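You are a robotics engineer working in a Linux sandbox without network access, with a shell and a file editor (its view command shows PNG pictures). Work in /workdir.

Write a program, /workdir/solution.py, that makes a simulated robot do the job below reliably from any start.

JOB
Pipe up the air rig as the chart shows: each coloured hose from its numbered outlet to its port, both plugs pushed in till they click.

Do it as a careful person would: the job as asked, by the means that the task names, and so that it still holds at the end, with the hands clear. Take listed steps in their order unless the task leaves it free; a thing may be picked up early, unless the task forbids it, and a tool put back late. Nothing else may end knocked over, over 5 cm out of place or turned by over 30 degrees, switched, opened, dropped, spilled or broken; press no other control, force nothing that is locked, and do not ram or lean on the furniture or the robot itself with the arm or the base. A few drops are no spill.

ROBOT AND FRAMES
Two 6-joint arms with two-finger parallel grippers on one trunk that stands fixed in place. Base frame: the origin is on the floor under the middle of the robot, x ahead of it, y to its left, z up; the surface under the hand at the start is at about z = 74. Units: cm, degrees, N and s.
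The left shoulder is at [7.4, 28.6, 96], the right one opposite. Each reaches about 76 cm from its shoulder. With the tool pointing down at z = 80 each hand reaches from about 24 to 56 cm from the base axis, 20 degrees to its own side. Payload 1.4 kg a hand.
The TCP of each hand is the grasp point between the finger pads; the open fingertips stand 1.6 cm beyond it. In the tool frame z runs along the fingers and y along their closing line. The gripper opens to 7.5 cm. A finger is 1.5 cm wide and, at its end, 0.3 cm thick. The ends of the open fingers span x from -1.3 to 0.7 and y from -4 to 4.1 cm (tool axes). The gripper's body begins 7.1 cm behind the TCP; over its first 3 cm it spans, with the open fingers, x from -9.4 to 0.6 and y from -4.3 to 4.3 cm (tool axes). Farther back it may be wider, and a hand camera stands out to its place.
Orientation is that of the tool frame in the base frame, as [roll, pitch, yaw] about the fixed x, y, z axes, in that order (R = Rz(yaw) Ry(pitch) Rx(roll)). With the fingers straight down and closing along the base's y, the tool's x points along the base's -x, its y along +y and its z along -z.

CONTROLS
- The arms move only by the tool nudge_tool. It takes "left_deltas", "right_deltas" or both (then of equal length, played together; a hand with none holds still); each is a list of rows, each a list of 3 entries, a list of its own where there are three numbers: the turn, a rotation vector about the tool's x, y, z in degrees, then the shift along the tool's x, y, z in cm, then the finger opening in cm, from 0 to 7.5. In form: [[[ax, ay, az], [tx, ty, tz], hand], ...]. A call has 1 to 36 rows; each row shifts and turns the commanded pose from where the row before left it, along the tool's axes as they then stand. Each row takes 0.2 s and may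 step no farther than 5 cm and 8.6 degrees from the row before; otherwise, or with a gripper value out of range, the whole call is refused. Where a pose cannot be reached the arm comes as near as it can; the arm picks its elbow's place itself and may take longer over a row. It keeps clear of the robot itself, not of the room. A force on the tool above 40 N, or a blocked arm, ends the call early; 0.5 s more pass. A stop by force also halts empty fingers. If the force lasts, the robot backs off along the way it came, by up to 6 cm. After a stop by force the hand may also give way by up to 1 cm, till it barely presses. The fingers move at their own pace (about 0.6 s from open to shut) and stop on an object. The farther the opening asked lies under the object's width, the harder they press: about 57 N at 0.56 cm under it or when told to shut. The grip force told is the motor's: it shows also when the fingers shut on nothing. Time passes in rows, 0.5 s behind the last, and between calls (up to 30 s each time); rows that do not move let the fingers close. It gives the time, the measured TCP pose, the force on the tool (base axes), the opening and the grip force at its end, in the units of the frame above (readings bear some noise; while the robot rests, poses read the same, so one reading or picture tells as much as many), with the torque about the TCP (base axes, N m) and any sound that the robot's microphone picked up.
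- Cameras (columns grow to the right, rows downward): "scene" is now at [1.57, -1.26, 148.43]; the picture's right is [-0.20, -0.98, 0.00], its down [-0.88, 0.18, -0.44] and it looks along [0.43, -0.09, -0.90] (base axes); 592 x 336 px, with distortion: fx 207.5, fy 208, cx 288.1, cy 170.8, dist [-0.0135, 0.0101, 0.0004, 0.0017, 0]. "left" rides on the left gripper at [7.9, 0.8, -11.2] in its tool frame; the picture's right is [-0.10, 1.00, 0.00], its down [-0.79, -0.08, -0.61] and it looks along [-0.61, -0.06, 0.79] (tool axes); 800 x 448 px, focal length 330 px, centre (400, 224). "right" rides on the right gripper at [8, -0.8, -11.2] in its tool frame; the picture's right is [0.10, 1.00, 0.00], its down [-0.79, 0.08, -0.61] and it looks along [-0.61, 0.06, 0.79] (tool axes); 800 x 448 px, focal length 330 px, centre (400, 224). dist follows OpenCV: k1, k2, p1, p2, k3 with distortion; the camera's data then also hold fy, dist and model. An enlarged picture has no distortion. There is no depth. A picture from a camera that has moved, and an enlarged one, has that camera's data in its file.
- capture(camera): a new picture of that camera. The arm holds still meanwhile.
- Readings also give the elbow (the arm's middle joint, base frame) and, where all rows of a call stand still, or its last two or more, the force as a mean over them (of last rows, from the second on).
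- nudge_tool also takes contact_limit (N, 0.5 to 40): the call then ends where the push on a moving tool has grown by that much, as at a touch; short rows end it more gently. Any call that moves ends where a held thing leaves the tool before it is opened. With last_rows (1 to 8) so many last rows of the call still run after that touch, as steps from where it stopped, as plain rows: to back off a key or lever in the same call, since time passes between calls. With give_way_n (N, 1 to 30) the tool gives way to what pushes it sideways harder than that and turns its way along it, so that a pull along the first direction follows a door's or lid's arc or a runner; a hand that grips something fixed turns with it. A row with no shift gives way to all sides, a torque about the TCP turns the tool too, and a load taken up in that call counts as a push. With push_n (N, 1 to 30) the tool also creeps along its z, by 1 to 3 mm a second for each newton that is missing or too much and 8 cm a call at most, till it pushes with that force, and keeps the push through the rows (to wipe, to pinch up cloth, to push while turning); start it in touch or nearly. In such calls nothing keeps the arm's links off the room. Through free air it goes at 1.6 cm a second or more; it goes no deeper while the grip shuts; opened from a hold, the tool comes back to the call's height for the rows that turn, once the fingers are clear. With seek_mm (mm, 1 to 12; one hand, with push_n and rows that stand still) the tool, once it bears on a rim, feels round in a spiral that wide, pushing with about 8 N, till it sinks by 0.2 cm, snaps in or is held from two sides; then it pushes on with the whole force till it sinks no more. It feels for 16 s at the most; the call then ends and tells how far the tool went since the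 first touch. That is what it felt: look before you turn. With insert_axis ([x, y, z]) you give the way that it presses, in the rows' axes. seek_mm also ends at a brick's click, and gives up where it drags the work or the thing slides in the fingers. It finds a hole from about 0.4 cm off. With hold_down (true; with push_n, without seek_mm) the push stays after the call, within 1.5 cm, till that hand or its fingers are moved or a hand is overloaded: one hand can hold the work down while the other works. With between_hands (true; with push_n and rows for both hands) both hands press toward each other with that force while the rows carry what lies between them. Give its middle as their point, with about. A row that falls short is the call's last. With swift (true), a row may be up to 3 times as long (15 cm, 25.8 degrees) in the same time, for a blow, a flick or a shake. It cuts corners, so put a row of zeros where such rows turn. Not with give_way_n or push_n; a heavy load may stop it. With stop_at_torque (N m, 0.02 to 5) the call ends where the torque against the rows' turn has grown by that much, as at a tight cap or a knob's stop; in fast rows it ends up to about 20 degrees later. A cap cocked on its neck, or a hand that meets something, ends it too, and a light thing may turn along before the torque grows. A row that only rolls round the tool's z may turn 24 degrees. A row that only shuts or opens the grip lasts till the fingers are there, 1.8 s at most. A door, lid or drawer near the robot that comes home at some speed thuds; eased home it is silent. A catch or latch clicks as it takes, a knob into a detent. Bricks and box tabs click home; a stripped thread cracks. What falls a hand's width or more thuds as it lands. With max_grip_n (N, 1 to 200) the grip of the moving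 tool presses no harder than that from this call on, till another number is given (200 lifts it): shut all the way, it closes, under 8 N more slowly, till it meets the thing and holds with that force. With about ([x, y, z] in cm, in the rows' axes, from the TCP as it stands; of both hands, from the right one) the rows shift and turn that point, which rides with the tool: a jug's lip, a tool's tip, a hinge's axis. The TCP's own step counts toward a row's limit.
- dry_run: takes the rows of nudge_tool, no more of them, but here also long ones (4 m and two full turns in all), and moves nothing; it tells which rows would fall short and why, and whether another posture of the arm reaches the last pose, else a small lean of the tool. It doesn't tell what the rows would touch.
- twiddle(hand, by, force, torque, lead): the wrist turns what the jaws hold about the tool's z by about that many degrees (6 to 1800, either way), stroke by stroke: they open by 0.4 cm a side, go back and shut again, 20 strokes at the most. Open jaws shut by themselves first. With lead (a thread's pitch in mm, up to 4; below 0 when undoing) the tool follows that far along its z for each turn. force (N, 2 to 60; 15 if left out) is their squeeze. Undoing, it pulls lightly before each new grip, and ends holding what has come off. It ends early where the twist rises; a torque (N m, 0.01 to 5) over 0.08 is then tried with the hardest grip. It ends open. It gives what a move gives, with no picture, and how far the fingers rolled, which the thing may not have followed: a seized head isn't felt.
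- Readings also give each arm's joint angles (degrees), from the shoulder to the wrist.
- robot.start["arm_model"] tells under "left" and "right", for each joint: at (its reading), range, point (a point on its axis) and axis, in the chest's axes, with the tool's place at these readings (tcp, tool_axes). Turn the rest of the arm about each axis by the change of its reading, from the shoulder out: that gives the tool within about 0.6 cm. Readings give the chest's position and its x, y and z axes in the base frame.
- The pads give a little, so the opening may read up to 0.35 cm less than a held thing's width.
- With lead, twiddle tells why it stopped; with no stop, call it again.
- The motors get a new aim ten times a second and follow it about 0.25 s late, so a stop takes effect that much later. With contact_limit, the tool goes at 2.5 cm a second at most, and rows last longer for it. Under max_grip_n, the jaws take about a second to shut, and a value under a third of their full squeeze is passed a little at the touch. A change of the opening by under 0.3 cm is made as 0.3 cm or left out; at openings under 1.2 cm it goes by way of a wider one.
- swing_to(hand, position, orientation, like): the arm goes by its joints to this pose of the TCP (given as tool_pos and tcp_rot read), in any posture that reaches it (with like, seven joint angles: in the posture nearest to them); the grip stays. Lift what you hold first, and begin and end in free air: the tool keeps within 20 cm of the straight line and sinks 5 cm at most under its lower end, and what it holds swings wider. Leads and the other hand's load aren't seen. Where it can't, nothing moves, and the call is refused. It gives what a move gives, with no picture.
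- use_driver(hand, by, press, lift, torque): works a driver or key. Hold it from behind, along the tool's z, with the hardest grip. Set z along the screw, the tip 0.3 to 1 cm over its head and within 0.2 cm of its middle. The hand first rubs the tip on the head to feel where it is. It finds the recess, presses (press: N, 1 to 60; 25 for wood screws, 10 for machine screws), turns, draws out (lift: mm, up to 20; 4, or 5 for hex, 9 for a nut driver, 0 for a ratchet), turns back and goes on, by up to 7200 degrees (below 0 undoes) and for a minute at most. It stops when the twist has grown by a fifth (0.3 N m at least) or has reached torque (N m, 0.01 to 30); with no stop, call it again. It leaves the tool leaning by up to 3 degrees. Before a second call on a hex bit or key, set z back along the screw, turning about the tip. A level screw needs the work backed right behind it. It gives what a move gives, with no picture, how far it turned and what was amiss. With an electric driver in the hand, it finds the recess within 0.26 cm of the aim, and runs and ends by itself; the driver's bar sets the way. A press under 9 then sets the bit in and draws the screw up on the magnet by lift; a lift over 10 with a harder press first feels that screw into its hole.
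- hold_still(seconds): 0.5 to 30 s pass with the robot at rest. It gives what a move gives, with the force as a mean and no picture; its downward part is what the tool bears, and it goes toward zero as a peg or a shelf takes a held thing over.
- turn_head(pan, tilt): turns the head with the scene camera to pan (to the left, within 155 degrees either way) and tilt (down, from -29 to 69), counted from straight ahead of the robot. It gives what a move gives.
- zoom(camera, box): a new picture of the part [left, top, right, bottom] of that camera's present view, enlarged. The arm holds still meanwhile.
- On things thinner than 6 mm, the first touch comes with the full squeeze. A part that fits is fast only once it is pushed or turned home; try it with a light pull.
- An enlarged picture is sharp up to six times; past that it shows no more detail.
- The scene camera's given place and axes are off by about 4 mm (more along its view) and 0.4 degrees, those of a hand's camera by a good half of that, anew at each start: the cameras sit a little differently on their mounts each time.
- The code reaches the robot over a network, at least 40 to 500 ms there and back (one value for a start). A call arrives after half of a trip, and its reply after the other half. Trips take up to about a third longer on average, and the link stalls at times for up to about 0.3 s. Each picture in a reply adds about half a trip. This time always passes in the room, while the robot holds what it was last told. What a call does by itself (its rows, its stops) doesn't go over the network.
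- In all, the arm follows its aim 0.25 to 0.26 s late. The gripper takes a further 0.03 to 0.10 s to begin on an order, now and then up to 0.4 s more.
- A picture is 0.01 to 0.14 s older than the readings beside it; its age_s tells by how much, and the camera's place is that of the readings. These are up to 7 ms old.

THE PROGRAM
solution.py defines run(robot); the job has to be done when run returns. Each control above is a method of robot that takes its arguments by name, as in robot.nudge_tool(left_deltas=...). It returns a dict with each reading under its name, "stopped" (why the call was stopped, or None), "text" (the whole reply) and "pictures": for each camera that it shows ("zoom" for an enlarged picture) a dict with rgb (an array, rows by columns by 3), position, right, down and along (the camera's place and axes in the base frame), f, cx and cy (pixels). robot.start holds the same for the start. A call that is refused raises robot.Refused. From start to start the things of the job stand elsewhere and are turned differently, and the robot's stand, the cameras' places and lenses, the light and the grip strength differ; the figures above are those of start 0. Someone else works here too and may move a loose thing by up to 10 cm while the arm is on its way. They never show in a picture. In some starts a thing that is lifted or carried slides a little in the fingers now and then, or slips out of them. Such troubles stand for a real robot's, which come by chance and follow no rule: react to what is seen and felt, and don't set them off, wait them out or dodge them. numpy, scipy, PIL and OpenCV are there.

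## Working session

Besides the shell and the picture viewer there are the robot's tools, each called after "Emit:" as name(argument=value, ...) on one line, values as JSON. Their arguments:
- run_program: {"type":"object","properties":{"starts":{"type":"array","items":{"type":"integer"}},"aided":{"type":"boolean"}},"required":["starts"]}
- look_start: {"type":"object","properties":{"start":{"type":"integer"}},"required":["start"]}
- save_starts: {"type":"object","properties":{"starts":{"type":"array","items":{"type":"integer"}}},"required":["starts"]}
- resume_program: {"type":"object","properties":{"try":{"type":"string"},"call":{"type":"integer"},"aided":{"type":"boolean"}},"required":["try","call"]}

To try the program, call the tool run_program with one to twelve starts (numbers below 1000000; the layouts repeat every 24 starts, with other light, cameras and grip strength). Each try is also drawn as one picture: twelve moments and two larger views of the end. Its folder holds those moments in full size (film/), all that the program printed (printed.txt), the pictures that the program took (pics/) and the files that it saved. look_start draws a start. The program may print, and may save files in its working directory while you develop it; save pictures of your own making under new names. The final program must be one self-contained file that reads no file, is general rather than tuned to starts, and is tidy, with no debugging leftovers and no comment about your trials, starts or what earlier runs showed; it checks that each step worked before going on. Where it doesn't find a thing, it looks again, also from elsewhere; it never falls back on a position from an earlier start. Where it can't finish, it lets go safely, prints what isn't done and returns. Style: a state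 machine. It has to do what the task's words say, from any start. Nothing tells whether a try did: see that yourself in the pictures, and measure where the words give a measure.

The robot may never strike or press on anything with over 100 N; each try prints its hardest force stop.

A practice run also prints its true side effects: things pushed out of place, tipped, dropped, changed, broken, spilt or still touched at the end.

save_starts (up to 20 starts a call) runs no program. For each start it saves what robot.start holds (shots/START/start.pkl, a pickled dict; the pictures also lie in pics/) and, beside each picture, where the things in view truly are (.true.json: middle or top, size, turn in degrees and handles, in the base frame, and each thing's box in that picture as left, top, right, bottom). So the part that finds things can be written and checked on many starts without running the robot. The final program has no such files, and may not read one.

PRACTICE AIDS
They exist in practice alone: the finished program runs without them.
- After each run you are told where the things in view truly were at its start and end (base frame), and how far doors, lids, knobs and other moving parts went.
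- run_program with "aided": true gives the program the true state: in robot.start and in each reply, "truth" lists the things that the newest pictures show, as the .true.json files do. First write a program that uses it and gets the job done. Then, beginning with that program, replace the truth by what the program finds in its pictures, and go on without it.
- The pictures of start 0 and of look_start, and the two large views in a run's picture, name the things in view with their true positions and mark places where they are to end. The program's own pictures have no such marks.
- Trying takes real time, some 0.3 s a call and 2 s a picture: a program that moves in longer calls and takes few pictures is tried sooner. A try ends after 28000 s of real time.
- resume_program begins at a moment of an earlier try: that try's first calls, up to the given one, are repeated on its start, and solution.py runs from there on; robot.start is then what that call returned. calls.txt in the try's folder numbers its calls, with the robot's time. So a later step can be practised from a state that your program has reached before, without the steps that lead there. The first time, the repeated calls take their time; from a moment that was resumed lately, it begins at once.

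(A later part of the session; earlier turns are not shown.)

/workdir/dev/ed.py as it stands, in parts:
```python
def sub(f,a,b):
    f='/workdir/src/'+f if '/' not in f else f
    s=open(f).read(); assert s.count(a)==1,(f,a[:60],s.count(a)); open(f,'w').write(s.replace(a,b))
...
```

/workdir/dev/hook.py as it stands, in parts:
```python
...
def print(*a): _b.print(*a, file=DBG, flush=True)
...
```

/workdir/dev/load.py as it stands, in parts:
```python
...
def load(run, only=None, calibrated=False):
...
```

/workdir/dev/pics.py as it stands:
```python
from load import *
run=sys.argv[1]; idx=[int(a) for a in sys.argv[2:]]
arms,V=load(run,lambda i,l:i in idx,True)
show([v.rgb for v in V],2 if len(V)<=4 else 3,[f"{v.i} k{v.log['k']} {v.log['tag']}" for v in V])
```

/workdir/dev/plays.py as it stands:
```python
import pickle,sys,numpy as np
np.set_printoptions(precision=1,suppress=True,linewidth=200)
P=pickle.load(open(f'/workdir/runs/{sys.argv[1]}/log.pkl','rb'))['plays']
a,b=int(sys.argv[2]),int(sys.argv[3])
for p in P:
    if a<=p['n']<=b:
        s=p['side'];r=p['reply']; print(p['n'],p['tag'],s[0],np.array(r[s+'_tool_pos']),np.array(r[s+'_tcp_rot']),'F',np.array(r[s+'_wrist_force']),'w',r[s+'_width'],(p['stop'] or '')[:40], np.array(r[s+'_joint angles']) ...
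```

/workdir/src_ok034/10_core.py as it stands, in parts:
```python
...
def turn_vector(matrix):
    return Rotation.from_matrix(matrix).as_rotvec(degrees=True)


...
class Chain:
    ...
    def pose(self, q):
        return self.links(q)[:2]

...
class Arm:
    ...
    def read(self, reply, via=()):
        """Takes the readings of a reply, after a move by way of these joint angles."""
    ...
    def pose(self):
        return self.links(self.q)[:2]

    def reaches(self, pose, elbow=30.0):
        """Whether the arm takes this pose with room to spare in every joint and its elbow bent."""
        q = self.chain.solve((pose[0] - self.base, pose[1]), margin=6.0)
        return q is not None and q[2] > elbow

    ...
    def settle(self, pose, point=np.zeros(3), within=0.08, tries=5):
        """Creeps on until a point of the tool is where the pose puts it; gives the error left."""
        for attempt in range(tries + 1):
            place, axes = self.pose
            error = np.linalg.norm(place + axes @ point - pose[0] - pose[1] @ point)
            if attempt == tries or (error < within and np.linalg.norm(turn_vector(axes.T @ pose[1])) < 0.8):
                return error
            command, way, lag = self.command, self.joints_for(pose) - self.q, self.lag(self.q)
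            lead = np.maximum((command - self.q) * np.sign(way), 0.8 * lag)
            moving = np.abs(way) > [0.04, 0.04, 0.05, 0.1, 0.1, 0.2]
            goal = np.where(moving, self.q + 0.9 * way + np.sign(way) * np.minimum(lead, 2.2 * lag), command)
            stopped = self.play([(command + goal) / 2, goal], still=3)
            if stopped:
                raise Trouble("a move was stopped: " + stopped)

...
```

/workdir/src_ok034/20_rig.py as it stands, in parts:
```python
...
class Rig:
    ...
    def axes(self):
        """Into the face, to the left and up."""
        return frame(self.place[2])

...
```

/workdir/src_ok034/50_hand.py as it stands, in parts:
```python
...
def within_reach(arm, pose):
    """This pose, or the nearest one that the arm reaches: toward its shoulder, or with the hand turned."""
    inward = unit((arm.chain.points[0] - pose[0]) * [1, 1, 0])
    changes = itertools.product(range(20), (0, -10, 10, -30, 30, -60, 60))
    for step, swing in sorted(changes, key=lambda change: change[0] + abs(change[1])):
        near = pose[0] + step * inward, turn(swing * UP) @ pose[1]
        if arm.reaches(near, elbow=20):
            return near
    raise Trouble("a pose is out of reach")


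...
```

```bash
cd /workdir/dev && python plays.py 034_start71 698 706 | cut -c1-190; python plays.py 034_start71 726 734| cut -c1-190;  python plays.py 034_start71 754 764| cut -c1-190; grep -A8 "^#12 " ../runs/034_start51/dbg.txt | cut -c1-150;  python plays.py 034_start66 126 130 | cut -c1-190; python plays.py 034_start68 450 455 | cut -c1-190; python plays.py 034_start61 401 408 | cut -c1-190; python - <<'E'
import pickle
L=pickle.load(open('/workdir/runs/034_start71/log.pkl','rb'))['log']
print([(i,e['k'],e['tag']) for i,e in enumerate(L) if 18<=e['k']<=21 and e['tag']!='survey'])
L=pickle.load(open('/workdir/runs/034_start51/log.pkl','rb'))['log']
print([(i,e['k'],e['tag']) for i,e in enumerate(L) if 13<=e['k']<=13 and e['tag']!='survey'])
E
```

```text
699 take_plug l [24.8 43.8 95. ] [ 179.4    6.7 -177.6] F [-2.2 -2.5 -2.6] w 7.52  [-32.8  -5.6   0.  116.   63.5  87.1 -30.2]
701 take_plug r [ 66.8 -33.4  80.4] [-175.2   35.3 -140.5] F [-14.2   1.7   0.7] w 3.0  [ -6.3  70.4   0.   37.7  42.3  69.2 -38.8]
704 take_plug r [ 66.8 -33.2  80.4] [-175.1   35.4 -139.8] F [-15.8   2.8   0.5] w 3.0  [ -6.2  70.    0.   38.6  41.8  68.9 -39.3]
727 take_plug l [24.8 44.  94.9] [ 179.5    6.5 -177.6] F [-4.2 -4.  -2.9] w 7.52  [-33.2  -5.2   0.  115.7  63.6  87.1 -30.6]
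729 take_plug r [ 66.9 -33.3  80.5] [-175.    35.5 -140. ] F [-14.3   0.1   0.1] w 3.04  [ -6.3  70.1   0.   38.2  42.   69.  -39.1]
732 take_plug r [ 69.4 -33.4  83. ] [-170.9   38.7 -137.9] F [-12.4  -0.5   1.6] w 3.04  [ -6.1  74.9   0.   24.9  45.6  69.2 -38.5]
755 take_hose l [25. 44. 95.] [ 179.3    6.7 -177.7] F [-3.4 -3.3 -2.3] w 7.52  [-33.   -4.9   0.  115.3  63.5  87.2 -30.5]
757 take_hose r [ 62.1 -39.   82.2] [-172.9   18.  -138.6] F [-11.    1.2   0.6] w 3.0  [ -8.5  73.9   0.   23.2  65.7  81.1 -47.3]
760 let_go r [ 58.  -38.5  76.7] [ 178.7   10.8 -140.8] F [ 4.1 -0.8 -1.6] w 3.0 stopped in row 4 (right hand): the force [ -8.6  77.2   0.   28.1  68.3  81.1 -47.4]
762 let_go r [ 56.8 -38.2  81.1] [ 178.2   10.4 -140.9] F [12.8 -1.8 -1.5] w 3.0  [ -8.5  69.7   0.   33.   71.6  81.2 -47.3]
763 survey r [ 36.2 -11.5  94. ] [ 178.6    5.2 -176.9] F [-2.4 -3.  -0.9] w 7.52  [28.9 22.2  0.  86.2 66.3 91.  25.7]
#12 call 524 t 988 n=3 cpu 0.0 right yellow [30.59 24.22] h99 t30  -> SWING OVER
  settled 0.92 [0.14 0.24 0.87]
  held [ 0.36 -0.    0.78] pitch 2.5 score 0.41 hole [0. 0.] tip [-2.73 -0.1   0.26]
  > put_back 539
#13 call 560 t 1061 n=3 cpu 0.0 right yellow [29.84 22.92] h93 t30  -> SWING OVER
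  settled 0.84 [-0.11 -0.18  0.81]
  held [ 0.28 -0.01  0.63] pitch -1.1 score 0.48 hole [0.05 0.02] tip [-2.74 -0.21  0.14]
    poke 0 [-0.13 -0.03  0.13] lead [0.15 0.16]
    F 12 [ 0.8  -0.01  0.4 ] [-7.6  0.4  1.1]      -> [ 0.56 -0.13  0.25]
126 take_plug l [42.3 12.7 76.4] [-176.    36.7  168.3] F [-2.7  2.1  7.5] w 3.0  [ 26.1  29.4   0.  129.8 -15.9  94.6  11.6]
127 take_plug l [42.2 12.7 76.3] [-176.    36.8  168.2] F [-2.6  3.  13.3] w 3.0  [ 26.3  29.5   0.  129.9 -16.2  94.7  11.6]
128 take_plug l [42.2 12.7 76.3] [-176.    36.9  168.2] F [-4.6  3.2 15.5] w 2.98  [ 26.3  29.6   0.  130.  -16.4  94.7  11.6]
129 take_plug l [42.5 12.5 76.4] [-175.8   37.6  168.3] F [ 2.9 -0.3 -1.9] w 1.3 stopped in row 1 (left hand): the force  [ 26.3  29.6   0.  129.9 -17.1  94.8  11.6]
450 take_plug l [29.8 34.6 76.9] [175.7  29.8 104.8] F [-8.  -0.7 23.7] w 3.02  [-21.6  14.5   0.  144.5  19.9  59.9 -95.4]
451 take_plug l [29.9 34.5 76.8] [175.7  30.  104.8] F [-7.9  3.2 27. ] w 3.02  [-21.6  14.8   0.  144.5  19.6  59.8 -95.3]
452 take_plug l [30.  34.5 76.8] [175.3  29.9 104.6] F [-4.8  6.4 30. ] w 3.02  [-21.5  14.8   0.  144.7  19.1  59.8 -95.3]
453 take_plug l [30.5 34.6 76.2] [174.3  29.8 103.8] F [ 4.3  1.9 -4.9] w 0.59 stopped in row 1 (left hand): the force  [-21.3  16.5   0.  144.3  17.   59.8 -95.4]
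455 let_go l [30.5 34.6 76.4] [174.5  29.9 103.9] F [ 1.3 -2.   2. ] w 2.6  [-21.4  16.1   0.  144.3  17.5  59.7 -95.5]
403 take_plug r [32.1 22.2 82.5] [-173.2   37.3  -49.2] F [2.7 3.8 2.1] w 3.07  [ 57.9  68.7   0.   35.9  55.2  57.2 -64.6]
406 let_go r [32.2 22.1 82.2] [-173.4   37.3  -49.4] F [-2.  -2.8 -1.4] w 3.07  [ 57.8  68.7   0.   36.5  54.8  57.3 -64.6]
407 let_go r [31.8 21.4 87.5] [-172.5   37.5  -48.9] F [ 2.7  4.9 -1.1] w 3.07  [ 57.7  63.1   0.   35.6  60.7  57.2 -64.7]
408 survey r [41.  -1.6 93.6] [ 179.2    7.  -175.5] F [-1.1 -1.6 -3.2] w 7.49  [37.2 46.3  0.  48.9 78.4 93.1 32.5]
[(186, 18, 'take_plug'), (187, 18, 'take_plug'), (196, 19, 'take_plug'), (197, 19, 'take_plug'), (206, 20, 'take_hose'), (215, 21, 'take_hose')]
[(141, 13, 'take_plug'), (142, 13, 'align')]
```

```bash
cd /workdir/dev && sed -n 756,762p ../runs/034_start71/calls.txt; ls ../runs/034_start71; python - <<'E'
import pickle,glob,numpy as np
np.set_printoptions(precision=1,suppress=True)
# swing_to effects: pose jumps in still plays
for f in sorted(glob.glob('/workdir/runs/03[014]_*/log.pkl')):
    P=pickle.load(open(f,'rb'))['plays']
    for p in P:
        if p['cmd'] is None and np.abs(p['q']-p['q0']).max()>2.5: print(f[14:27],p['n'],p['tag'],p['q0'],p['q']-p['q0'],bool(p['stop']))
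    m=min(P,key=lambda p:p['q'][2]); 
    if m['q'][2]<30: print('   ',f[14:27],'elbow',m['q'][2].round(),m['tag'],m['n'],end=';')
E
OMP_NUM_THREADS=1 python pics.py 034_start71 186 187 196 197 206 215
```

```text
756 1251.2 s swing_to
757 1255.1 s nudge_tool
758 1255.2 s capture
759 1256.1 s swing_to
760 1258.0 s nudge_tool
761 1258.8 s swing_to
762 1260.5 s nudge_tool
calls.txt
dbg.txt
film
film.png
log.pkl
map00.png
map01.png
map02.png
map03.png
map04.png
map05.png
map06.png
map07.png
map08.png
map09.png
map10.png
map11.png
map12.png
map13.png
map14.png
map15.png
map16.png
map17.png
map18.png
map19.png
map20.png
map21.png
map22.png
pics
printed.txt
solution.py
    030_start18/l elbow 25.0 push 469;    030_start19/l elbow 26.0 read_chart 32;    030_start20/l elbow 19.0 let_go 819;    030_start22/l elbow 27.0 take_plug 658;    030_start23/l elbow 27.0 take_plug 677;    030_start8/lo elbow 26.0 take_plug 530;    031_start44/l elbow 22.0 take_plug 732;    034_start55/l elbow 20.0 read_chart 32;    034_start61/l elbow 24.0 survey 393;    034_start68/l elbow 26.0 read_chart 32;    034_start70/l elbow 21.0 take_hose 562;034_start71/l 760 let_go [ -8.4  73.9  23.2  65.7  80.9 -47.3] [-0.   3.3  4.7  2.8  0.1 -0.1] True
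    034_start71/l elbow 23.0 take_hose 757;
```

View /workdir/v/a.png

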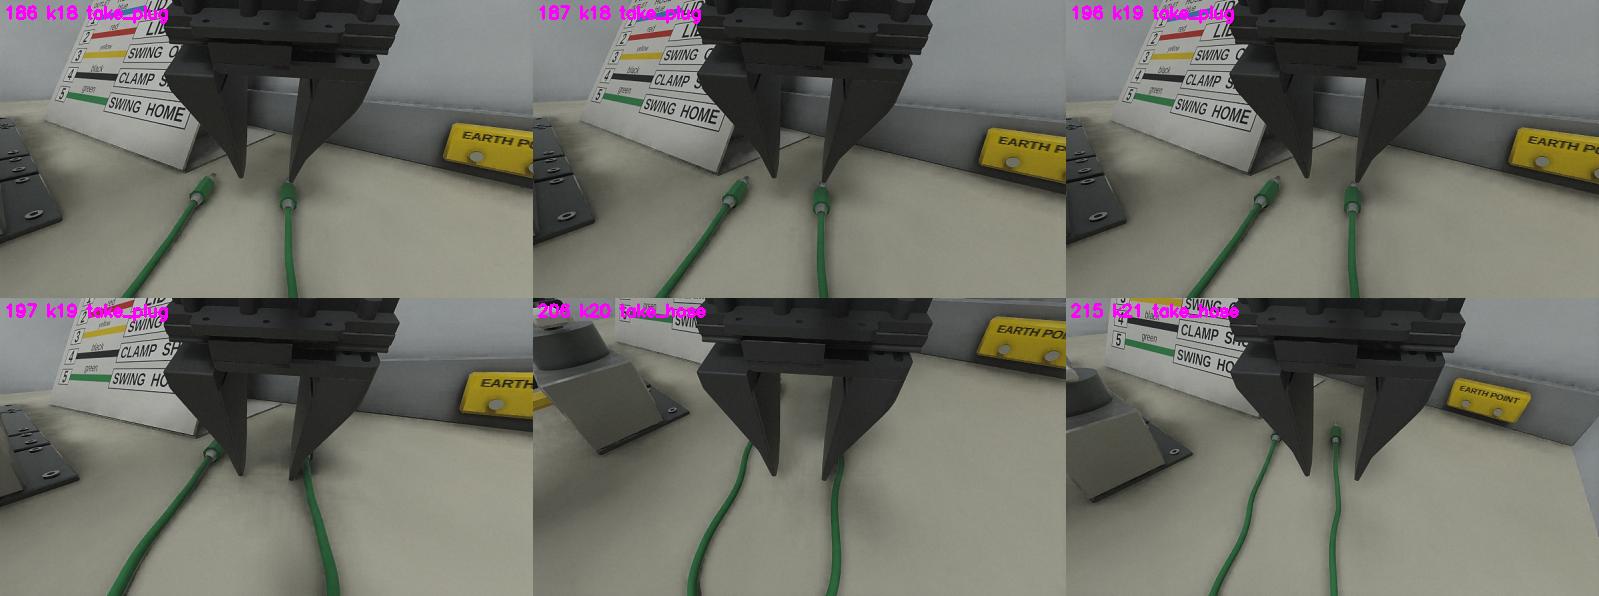

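```bash
cd /workdir/dev && python - <<'E'
import pickle,glob,numpy as np
np.set_printoptions(precision=1,suppress=True,linewidth=200)
air=[];rows=[]
for f in sorted(glob.glob('/workdir/runs/03[014]_*/log.pkl')):
    P=pickle.load(open(f,'rb'))['plays']
    for i,p in enumerate(P):
        s=p['side'];r=p['reply']
        if p['tag'] in('take_plug','take_hose') and p['cmd'] is None:  # the closing
            F=[P[j]['reply'][P[j]['side']+'_wrist_force'][2] for j in range(i-4,i+1)]
            Z=[P[j]['reply'][P[j]['side']+'_tool_pos'][2] for j in range(i-4,i+1)]
            rows.append((F,Z,bool(p['stop']),r[s+'_width'],f[14:26],p['n'],p['tag']))
F=np.array([r[0] for r in rows]); print(len(F),'before closing pct',np.percentile(F[:,3],[5,25,50,75,90,97,100]),'air',np.percentile(F[:,0],[5,50,90,97,100]))
for r in rows:
    if r[2] or r[0][3]>19 or (r[6]=='take_plug' and not 1<r[3]<1.4): print(np.array(r[0]),np.array(r[1]),*r[2:])
E
```

```text
542 before closing pct [ 4.   6.7  8.3 10.2 12.6 16.3 30. ] air [-3.1  2.5  3.8  4.4  8.5]
[-1.6  6.9 11.2 16.8  0.4] [77.2 75.8 75.8 75.8 75.9] True 2.48 030_start8/l 340 take_plug
[ 2.9  8.8 11.7 16.1 -0.6] [77.  75.7 75.7 75.7 75.7] True 1.17 031_start24/ 198 take_plug
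[ 3.1  5.5 12.5 13.5  1. ] [77.8 76.4 76.3 76.3 76.5] True 1.17 031_start42/ 129 take_plug
[1.8 3.9 5.6 8.  2.8] [77.4 76.  76.  76.  76.3] True 1.18 031_start46/ 441 take_plug
[ 2.5 19.4 27.5 24.8 17.5] [78.2 77.5 77.4 77.4 77.1] False 1.15 034_start49/ 131 take_plug
[ 4.4  8.7 16.1 21.1  2.4] [77.1 75.7 75.6 75.6 75.7] True 1.18 034_start61/ 433 take_plug
[ 3.2  7.5 13.3 15.5 -1.9] [77.7 76.4 76.3 76.3 76.4] True 1.3 034_start66/ 129 take_plug
[ 4.8 23.7 27.  30.  -4.9] [77.1 76.9 76.8 76.8 76.2] True 0.59 034_start68/ 453 take_plug
[2.4 2.5 3.3 4.  5.1] [78.7 77.3 77.2 77.  77.1] False 0.8 034_start71/ 508 take_plug
```

```bash
cd /workdir/dev && cat > /tmp/e3.py <<'E'
from ed import *
sub('10_core.py','''"""Creeps on until a point of the tool is where the pose puts it; gives the error left."""''','''"""Creeps on until a point of the tool is where the pose puts it, or the hand bears on something."""''')
sub('10_core.py','''            if attempt == tries or (error < within and np.linalg.norm(turn_vector(axes.T @ pose[1])) < 0.8):
                return error
''','''            there = error < within and np.linalg.norm(turn_vector(axes.T @ pose[1])) < 0.8
            if there or attempt == tries or self.force[2] > 11:
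                return error
''')
sub('50_hand.py','arm.reaches(near, elbow=20)','arm.reaches(near, elbow=28)')
E
PYTHONPATH=. python /tmp/e3.py; cd ..; cat src/*.py > /tmp/all.py; python -m pyflakes /tmp/all.py 2>&1 | head; awk 'length>120' /tmp/all.py | wc -l;  awk 'length>130' /tmp/all.py | wc -l; python - <<'E'
import ast,re,collections
s=open('/tmp/all.py').read(); t=ast.parse(s)
names=[n.name for n in ast.walk(t) if isinstance(n,(ast.FunctionDef,ast.ClassDef))]+[x.id for n in ast.walk(t) if isinstance(n,ast.Assign) for tg in n.targets for x in ast.walk(tg) if isinstance(x,ast.Name)]+[x.attr for n in ast.walk(t) if isinstance(n,ast.Assign) for tg in n.targets for x in ast.walk(tg) if isinstance(x,ast.Attribute)]
print([n for n in set(names) if len(re.findall(r'\b'+n+r'\b',s))<2])
E
sed -n 80,212p src/20_rig.py; cat src/25_chart.py; sed -n 76,175p src/30_plug.py
```

```text
python3.13: No module named pyflakes
24
2
[]
        good = [name for name in seen if np.linalg.norm(view.project(self.socket(name)) - seen[name]) < 1.2]
        if len(good) < len(seen):
            self.sightings.pop()
            if len(good) >= 2:
                self.sightings.append((view, good, np.array([seen[name] for name in good])))
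            self.calibrate()
        return len(good) >= 2

    def face_patch(self, view, name, half, cell, picture=None):
        """The picture of the face round a socket as seen from straight ahead, or None."""
        ticks = np.arange(-round(half / cell), round(half / cell) + 1) * cell
        left, up = np.meshgrid(ticks, ticks)
        pixels = view.project(self.point(np.dstack([0 * left, left + self.SOCKETS[name], up])))
        if not view.holds(pixels[len(ticks) // 2, len(ticks) // 2], 8):
            return None
        return view.sample(pixels, picture)

    def measure_ring(self, view, name, reach):
        """The pixel of a ring's middle, or None where it is not plainly seen."""
        cell = 0.04
        sight = self.socket(name) - view.position
        distance = np.linalg.norm(sight)
        if distance > 55 or sight @ self.axes[:, 0] < 0.45 * distance:
            return None
        patch = self.face_patch(view, name, 1.2 + reach, cell)
        if patch is None:
            return None
        radius = np.hypot(*np.mgrid[-30:31, -30:31]) * cell
        blur = 0.9 * distance / view.f / cell
        ring = cv2.GaussianBlur(np.float32((radius > 0.75) & (radius < 1.0)), (0, 0), blur)
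        score = cv2.matchTemplate(np.clip(blueness(patch), 0, 0.4), ring, cv2.TM_CCOEFF_NORMED)
        peak = peak_of(score)
        if peak is None or score.max() < 0.75:
            return None
        left, up = (peak - (len(score) - 1) / 2) * cell
        return view.project(self.point([0, left + self.SOCKETS[name], up]))

    def measure_fingertips(self, views):
        """Finds the open fingers' ends in views of one camera; they tell how it sits on the hand."""
        view = views[0]
        light = np.max([other.colours.max(axis=2) for other in views], axis=0)
        pixels, expected = [], view.project(view.tool[0] + self.FINGERTIPS @ view.tool[1].T)
        for pixel in np.int32(expected):
            (left, top), (right, bottom) = pixel - 28, pixel + 28
            window = cv2.resize(light[top:bottom, left:right], None, fx=4, fy=4, interpolation=cv2.INTER_CUBIC)
            dark, bright = np.percentile(window, [3, 70])
            _, blobs, stats, _ = cv2.connectedComponentsWithStats(np.uint8(window < (dark + bright) / 2))
            finger = np.argwhere(blobs == 1 + stats[1:, cv2.CC_STAT_AREA].argmax())
            if dark > 0.6 * bright or finger[0, 0] == 0:
                return False
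            pixels.append((finger[:960, ::-1].mean(axis=0) + 0.5) / 4 - 0.5 + [left, top])
        if abs(np.diff(pixels - expected, axis=0)[0, 1]) > 4:
            return False
        self.fingertips.append((view, np.array(pixels)))
        return True

    def calibrate(self):
        """Fits the rig's place and the errors of both arms to all the rings and fingertips seen."""
        arms = list(self.arms.values())
        prior = np.r_[self.PRIOR, self.PRIOR, 100.0, 100.0, 10.0]
        for _ in range(4):
            state = np.concatenate([np.r_[arm.offset, arm.mount, arm.base] for arm in arms] + [self.place])
            normal = np.diag(prior ** -2.0)
            pull = -normal @ np.r_[state[:30], 0, 0, state[32]]
            for view, pixels in self.fingertips:
                view.place_camera()
                points = view.tool[0] + self.FINGERTIPS @ view.tool[1].T
                slopes = np.zeros((4, 33))
                slopes[:, 15 * arms.index(view.arm) + 6:][:, :6] = view.slopes(points)[0][:, 6:12]
                normal += slopes.T @ slopes / 0.7 ** 2
                pull += slopes.T @ (pixels - view.project(points)).ravel() / 0.7 ** 2
            for view, names, pixels in self.sightings:
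                points = np.array([self.socket(name) for name in names])
                view.slack = np.zeros(6)
                view.place_camera()
                miss = (pixels - view.project(points)).ravel()
                by_arm, by_point = view.slopes(points)
                slopes = np.zeros((len(miss), 33))
                slopes[:, 15 * arms.index(view.arm):][:, :15] = by_arm
                slopes[:, 30:32] = by_point[:, :, :2].reshape(-1, 2)
                swing = np.cross(UP, points - self.point([0, 0, 0])) * np.pi / 180
                slopes[:, 32] = np.einsum("nij,nj->ni", by_point, swing).ravel()
                by_slack = by_arm[:, :6] * self.SLACK
                loose = by_slack @ by_slack.T
                noise = np.full(len(miss), 0.25 ** 2)
                left_over = noise * np.linalg.solve(loose + np.diag(noise), miss)
                weight = np.linalg.inv(loose + np.diag(noise + left_over ** 2))
                normal += slopes.T @ weight @ slopes
                pull += slopes.T @ weight @ miss
                view.slack = self.SLACK * (by_slack.T @ weight @ miss)
            change = np.linalg.solve(normal, pull)
            state += change
            for arm, errors in zip(arms, state[:30].reshape(2, 15)):
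                arm.offset, arm.mount, arm.base = np.split(errors, [6, 12])
            self.place = state[30:]
            if np.abs(change).max() < 0.02:
                break
        for view, _, _ in self.sightings:
            view.place_camera()


def blueness(rgb):
    return (rgb[..., 2] - rgb[..., 0]) / (rgb[..., 2] + rgb[..., 0] + 0.1)


def peak_of(score):
    """The column and row of a map's highest point, or None where that is at its edge."""
    row, column = np.unravel_index(score.argmax(), score.shape)
    if not (0 < row < score.shape[0] - 1 and 0 < column < score.shape[1] - 1):
        return None
    lines = score[row, column - 1:column + 2], score[row - 1:row + 2, column]
    return np.array([column, row]) + [(a - c) / (2 * (a - 2 * b + c) - 1e-9) for a, b, c in lines]


def ring_blobs(view):
    """The pixels of all blue rings in a picture."""
    blue = cv2.resize(blueness(view.colours), None, fx=3, fy=3, interpolation=cv2.INTER_CUBIC)
    found = []
    for threshold in (0.08, 0.13, 0.19):
        contours, nesting = cv2.findContours(np.uint8(blue > threshold), cv2.RETR_CCOMP, cv2.CHAIN_APPROX_NONE)
        for index, inner in enumerate(contours):
            parent = nesting[0][index][3]
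            if parent < 0 or len(inner) < 20:
                continue
            outer = contours[parent]
            middle, size, _ = cv2.fitEllipse(outer)
            pixel = (np.array(middle) + 0.5) / 3 - 0.5
            area = cv2.contourArea(outer)
            if (abs(area / (np.pi / 4 * size[0] * size[1] + 1) - 1) < 0.05 and cv2.contourArea(inner) > 0.15 * area
                    and all(np.linalg.norm(pixel - other) > 4 for other in found)):
                found.append(pixel)
    return np.array(found).reshape(-1, 2)



# ---------------------------------------------------------------- the chart

OUTLETS = [name for name in Rig.SOCKETS if name.isdigit()]
PORTS = [name for name in Rig.SOCKETS if not name.isdigit()]
CHART_CELL = 0.1


def chart_patch(view, rig, heading):
    """The picture of what stands behind the rig, leaning back like a chart with this heading, as seen from straight ahead."""
    left, up = np.meshgrid(np.arange(42, -36, -CHART_CELL), np.arange(30, 0, -CHART_CELL))
    points = np.dstack([0.37 * up, left, 0.93 * up]) @ frame(heading).T
    return view.sample(view.project(rig.point(points + [17, 0, TABLE - Rig.HEIGHT])))


def chart_bars(patch):
    """The left and right end of each colour's bar, or None unless they all stand in one column."""
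    bars = {}
    for colour in sorted(COLOURS, key=lambda colour: colour == "black"):
        strength = cv2.morphologyEx(tint(patch, colour), cv2.MORPH_TOPHAT, np.ones((21, 1)))
        mask = cv2.morphologyEx(np.uint8(strength > 0.35), cv2.MORPH_OPEN, np.ones((3, 25)))
        count, blobs, stats, middles = cv2.connectedComponentsWithStats(mask)
        fits = [k for k in range(1, count) if 90 < stats[k, cv2.CC_STAT_WIDTH] < 200 and stats[k, cv2.CC_STAT_HEIGHT] < 28
                and all(abs(middles[k, 0] - ends[:, 0].mean()) < 40 and abs(middles[k, 1] - ends[:, 1].mean()) > 20
                        for ends in bars.values())]
        if not fits:
            return None
        rows, columns = np.nonzero(blobs == max(fits, key=lambda k: strength[blobs == k].sum()))
        ends = np.array([columns.min(), columns.max()])
        bars[colour] = np.c_[ends, np.polyval(np.polyfit(columns, rows, 1), ends)]
    return bars


def shape_of(ink):
    """The ink of a word, stretched to a fixed size; the product of two such shapes tells how alike they are."""
    left, top, width, height = cv2.boundingRect(np.uint8(ink > 0.5))
    shape = cv2.resize(np.float32(ink[top:top + height, left:left + width]), (48, 16), interpolation=cv2.INTER_AREA)
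    shape = cv2.GaussianBlur(shape, (0, 0), 1.2)
    return unit((shape - shape.mean()).ravel())


def printed(word):
    canvas = np.zeros((80, 260), np.uint8)
    return shape_of(cv2.putText(canvas, word, (10, 60), cv2.FONT_HERSHEY_SIMPLEX, 2, 255, 7) / 255)


def last_word(patch, ends):
    """The shape of the last word in the box to the right of a bar."""
    along, across = np.meshgrid(np.arange(1.03, 2.24, 0.004), np.arange(-0.12, 0.12, 0.004))
    way = ends[1] - ends[0]
    pixels = ends[0] + along[..., None] * way + across[..., None] * [0, way[0]]
    grey = cv2.remap(patch.mean(axis=2), np.float32(pixels), None, cv2.INTER_CUBIC)
    dark, paper = np.percentile(grey, [2, 70])
    ink = np.clip((paper - grey) / (paper - dark + 1e-6), 0, 1)
    _, blobs, stats, _ = cv2.connectedComponentsWithStats(np.uint8(ink > 0.5))
    letters = np.isin(blobs, [k for k, (_, top, _, height, area) in enumerate(stats)
                              if top > 0 and 18 < height < 44 and area > 80])
    columns = np.flatnonzero(letters.any(axis=0))
    if len(columns) == 0:
        return np.zeros(48 * 16)
    gaps = np.flatnonzero(np.diff(columns) > 11)
    letters[:, :columns[gaps[-1] + 1 if len(gaps) else 0]] = False
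    return shape_of(ink * cv2.dilate(np.uint8(letters), np.ones((3, 3))))


def chart_rows(view, rig):
    """The outlet, colour and port of those rows of the chart that a view shows plainly.
    The chart has a row for each outlet, in the order of their numbers."""
    patches = (chart_patch(view, rig, heading) for heading in range(-15, 16, 3))
    found = [(patch, bars) for patch in patches for bars in [chart_bars(patch)] if bars]
    if not found:
        return []
    patch, bars = min(found, key=lambda pair: abs(sum(ends[1, 1] - ends[0, 1] for ends in pair[1].values())))
    colours = sorted(bars, key=lambda colour: bars[colour][:, 1].mean())
    words = np.array([printed(name.split()[-1]) for name in PORTS])
    likeness = np.array([words @ last_word(patch, bars[colour]) for colour in colours])
    rows, columns = linear_sum_assignment(-likeness)
    plain = likeness[rows, columns] > 0.7
    return [(OUTLETS[row], colours[row], PORTS[columns[row]]) for row in rows if plain[row] or plain.sum() == len(rows) - 1]
        for corners, _ in parts:
            pixels = view.project(self.place + corners @ self.axes.T)
            order = cv2.convexHull(np.float32(pixels), returnPoints=False)[:, 0]
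            hulls.append((corners[order], pixels[order]))
        scale = view.f / np.linalg.norm(camera)
        found = []
        for k, (corners, pixels) in enumerate(hulls):
            lengths = np.linalg.norm(np.roll(pixels, -1, axis=0) - pixels, axis=1)
            marks = np.arange(spacing / 2, lengths.sum() / scale, spacing) * scale
            side = np.searchsorted(np.cumsum(lengths), marks)
            ways = (np.roll(corners, -1, axis=0) - corners)[side]
            points = corners[side] + ways * (1 - (np.cumsum(lengths)[side] - marks) / lengths[side])[:, None]
            spots = view.project(self.place + points @ self.axes.T)
            within = [depth_inside(other, spots) / scale for _, other in hulls]
            shown = points[:, 0] > -TAIL - 0.95
            for nearer in within[:k]:
                shown &= nearer < -0.03
            behind = np.zeros(len(points))
            for other in range(len(parts) - 1, k, -1):
                behind[within[other] > 0.02] = parts[other][1]
            kind = parts[k][1] - behind
            shown &= (kind != 0) | (not parts[k][1])
            found.append((points[shown], unit(ways[shown]), kind[shown]))
        return [np.concatenate(column) for column in zip(*found)]


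class HeldPlug(Plug):
    """A plug between the fingers, which hide its sides. The hand's camera sees its rims from behind and above."""
    RIMS = (  # place along the axis, radius, from and to which angle on both sides of the top, and kind of edge
        (-TAIL, HOSE_RADIUS, 0, 80, 1), (-TAIL, 0.35, 0, 130, 0), (-1.13, 0.47, 0, 35, -1), (-1.13, 0.64, 0, 50, 1),
        (-1.13, 0.64, 70, 150, 1), (1.13, 0.64, 0, 65, 1), (1.63, 0.6, 0, 40, 0), (2.9, 0.28, 0, 50, 0))

    def outline(self, view, spacing=0.07):
        marks = [(along, radius, side * angle, kind) for along, radius, start, end, kind in self.RIMS for side in (-1, 1)
                 for angle in np.arange(np.radians(start) + spacing / radius / 2, np.radians(end), spacing / radius)]
        along, radius, angle, kind = np.transpose(marks)
        left, up = np.sin(angle), np.cos(angle)
        return np.c_[along, radius * left, radius * up], np.c_[0 * along, -up, left], kind


def depth_inside(polygon, spots):
    """How far spots lie inside a convex polygon; below zero outside it."""
    sides = unit(np.roll(polygon, -1, axis=0) - polygon)
    away = spots[:, None] - polygon
    return (sides[:, 0] * away[..., 1] - sides[:, 1] * away[..., 0]).min(axis=1)


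class Edges:
    """The edges of a view round a plug, blurred by some length, to hold poses of the plug against."""

    def __init__(self, view, plug, blur):
        self.view = view
        scale = view.f / np.linalg.norm(plug.place - view.position)
        middle = view.project(plug.place)
        self.corner = np.clip(middle - 6 * scale, 0, np.array(view.rgb.shape[1::-1]) - 8).astype(int)
        end = np.maximum(middle + 6 * scale, self.corner + 8).astype(int)
        crop = view.colours[self.corner[1]:end[1], self.corner[0]:end[0]]
        sigma = max(blur * scale, 0.5)
        layers = cv2.GaussianBlur(np.dstack([tint(crop, plug.colour), tint(crop, "black")]), (0, 0), sigma)
        slopes = [cv2.Sobel(layers, cv2.CV_32F, dx, 1 - dx) for dx in (1, 0)]
        self.slopes = np.dstack(slopes) * np.float32(np.hypot(sigma, 0.8) * 2.5 / 8)
        self.points, self.ways, self.kind = plug.outline(view)

    def scores(self, places, axes):
        """How well the outline lies on edges for each of many poses, from 0 to 1."""
        points = places[:, None] + self.points @ axes.transpose(0, 2, 1)
        pixels = self.view.project(points)
        ways = unit(self.view.project(points + 0.1 * self.ways @ axes.transpose(0, 2, 1)) - pixels)
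        slopes = self.view.sample(pixels - self.corner, self.slopes)
        inward = slopes[..., 2:] * ways[..., :1] - slopes[..., :2] * ways[..., 1:]
        hue = inward[..., 0] * self.kind
        grey = np.abs(inward[..., 1])
        fits = np.where(self.kind != 0, hue / (np.abs(hue) + 0.3), 0.6 * grey / (grey + 0.15))
        return (fits * self.view.holds(pixels, 1)).sum(axis=1) / np.where(self.kind != 0, 1.0, 0.6).sum()


def fit_plug(views, plug, spread, blurs=(0.2, 0.1, 0.04), draws=150):
    """The pose near a plug's that best suits the views. The spread says how far it may lie off, as in Plug.varied."""
    random = np.random.default_rng(0)
    spread = np.array(spread, float)
    mean, cover = np.zeros(5), np.diag(spread ** 2 + 1e-10)
    best = plug
    for blur in blurs:
        edges = [Edges(view, best, blur) for view in views]
        for _ in range(4):
            changes = np.vstack([mean, random.multivariate_normal(mean, cover, draws, method="cholesky")])
            scores = np.mean([edge.scores(*plug.varied(changes)) for edge in edges], axis=0)
            ranks = np.argsort(-scores + 0.002 * ((changes / (spread + 1e-5)) ** 2).sum(axis=1))
            elite = changes[ranks[:draws // 8]]
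            cover = 0.8 * (elite - mean).T @ (elite - mean) / len(elite) + 0.2 * cover
            mean = elite[:draws // 20].mean(axis=0)
        places, axes = plug.varied(mean[None])
        best = type(plug)(plug.colour, places[0], axes[0], np.mean([edge.scores(places, axes)[0] for edge in edges]))
        cover = cover + np.diag((0.15 * spread) ** 2) * blur / blurs[0]
    return best
```

```bash
cd /workdir && grep -n '.\{121,\}' src/*.py | sed 's/^src\///'; sed -n 314,330p src/10_core.py
```

```text
10_core.py:182:                    orientation=list(self.reply[self.side + "_tcp_rot"]), like=list(self.reply[self.side + "_joint angles"])))
10_core.py:262:        stopped = self.play([goal - way - lead] * 4 + run + [run[-1] + last_push / 2, run[-1] + last_push], via=[goal - way])
25_chart.py:11:    """The picture of what stands behind the rig, leaning back like a chart with this heading, as seen from straight ahead."""
25_chart.py:24:        fits = [k for k in range(1, count) if 90 < stats[k, cv2.CC_STAT_WIDTH] < 200 and stats[k, cv2.CC_STAT_HEIGHT] < 28
25_chart.py:80:    return [(OUTLETS[row], colours[row], PORTS[columns[row]]) for row in rows if plain[row] or plain.sum() == len(rows) - 1]
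30_plug.py:74:        parts = sorted(PLUG_PARTS, key=lambda part: max(part[0][:, 0].min() - camera[0], camera[0] - part[0][:, 0].max()))
30_plug.py:109:        marks = [(along, radius, side * angle, kind) for along, radius, start, end, kind in self.RIMS for side in (-1, 1)
40_bench.py:153:        paint(canvas, view, plug.place + corners @ plug.axes.T, value, int(round(margin * view.f / view.depth(plug.place))))
40_bench.py:172:                labels[(outline > 0) & np.isin(labels, [COLOURS.index(plug.colour), COLOURS.index("black"), OTHER])] = BARE
40_bench.py:214:            _, parts, stats, _ = cv2.connectedComponentsWithStats(np.uint8((self.map == COLOURS.index(colour)) & ~self.fixed))
40_bench.py:246:                taken |= self.near(plug.point(-1.3), plug.point(1.1), 0.7) | self.near(plug.place, plug.point(2.8), 0.35)
40_bench.py:273:        """The straight bits of a hose at some length from its plug: their places, and their headings toward the plug."""
40_bench.py:284:        """The straight bits along a plug's hose. Where the hose crosses itself, they follow the branch that bends least."""
50_hand.py:81:    return straddle(bench, room, plug.point(-SET_BACK), heading, (SLEEVE_RADIUS + 0.5 * abs(np.sin(skew))) / abs(np.cos(skew)))
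50_hand.py:133:    hide_plug(shown, view, Plug(held.colour, view.tool[0] + view.tool[1] @ held.place, view.tool[1] @ held.axes), 0, 0.1)
50_hand.py:139:              (blueness(patch), np.interp(radius, [0.72, 0.78, 0.97, 1.03], [0, 1, 1, 0]), (radius > 0.5) & (radius < half))]
60_plan.py:60:            move = move or (self.lay_aside(blockers) if blockers else self.bring_forward(colour) or self.connect(colour))
60_plan.py:74:        """The plugs of other loose hoses that lie where this hose is to lie, or whose hoses lead there from beside the rig."""
60_plan.py:79:                and (low + 0.5 < self.across[plug] < high - 0.5 if self.in_front(plug) else there[COLOURS.index(plug.colour)] > 20)]
60_plan.py:92:        blockers = {plug for k, colour in enumerate(order) for plug in self.blockers(colour) if plug.colour in order[k:]}
60_plan.py:128:        """Ranks the ways to begin a hose: the plug that is left behind should stay well to its own side of the socket."""
60_plan.py:135:        pairs = sorted(itertools.product(self.plugs_of(colour), self.open[colour]), key=lambda pair: self.awkwardness(*pair))
60_plan.py:229:            cost = np.linalg.norm((places - wish)[:, :2], axis=1) + abs(wrap(heading - plug.heading)) / 15 + abs(heading) / 20
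60_plan.py:238:                if all(can_take(arm, self.rig, places[k] + slack * outward, heading + swing, PLUG_TILTS[0]) for swing in (-12, 12)):
        by_local[:, 0, 0] = by_local[:, 1, 1] = self.f / local[:, 2]
        by_local[:, :, 2] = -self.f * local[:, :2] / local[:, 2:] ** 2
        by_point = by_local @ self.axes.T
        _, _, axes, pivots = self.arm.links(self.q)
        axes, pivots = np.vstack([axes, self.axes.T]), np.vstack([pivots, [self.position] * 3])
        swings = np.cross(axes, points[:, None] - pivots) * np.pi / 180
        shifts = np.broadcast_to(np.vstack([self.axes.T, np.eye(3)]), (len(points), 6, 3))
        return -np.einsum("nij,nkj->nik", by_point, np.hstack([swings, shifts])).reshape(-1, 15), by_point

    def depth(self, points):
        return (points - self.position) @ self.axes[:, 2]

    def project(self, points):
        local = (points - self.position) @ self.axes
        return self.f * local[..., :2] / np.maximum(local[..., 2:], 0.5) + self.centre

    def rays(self, pixels):
```

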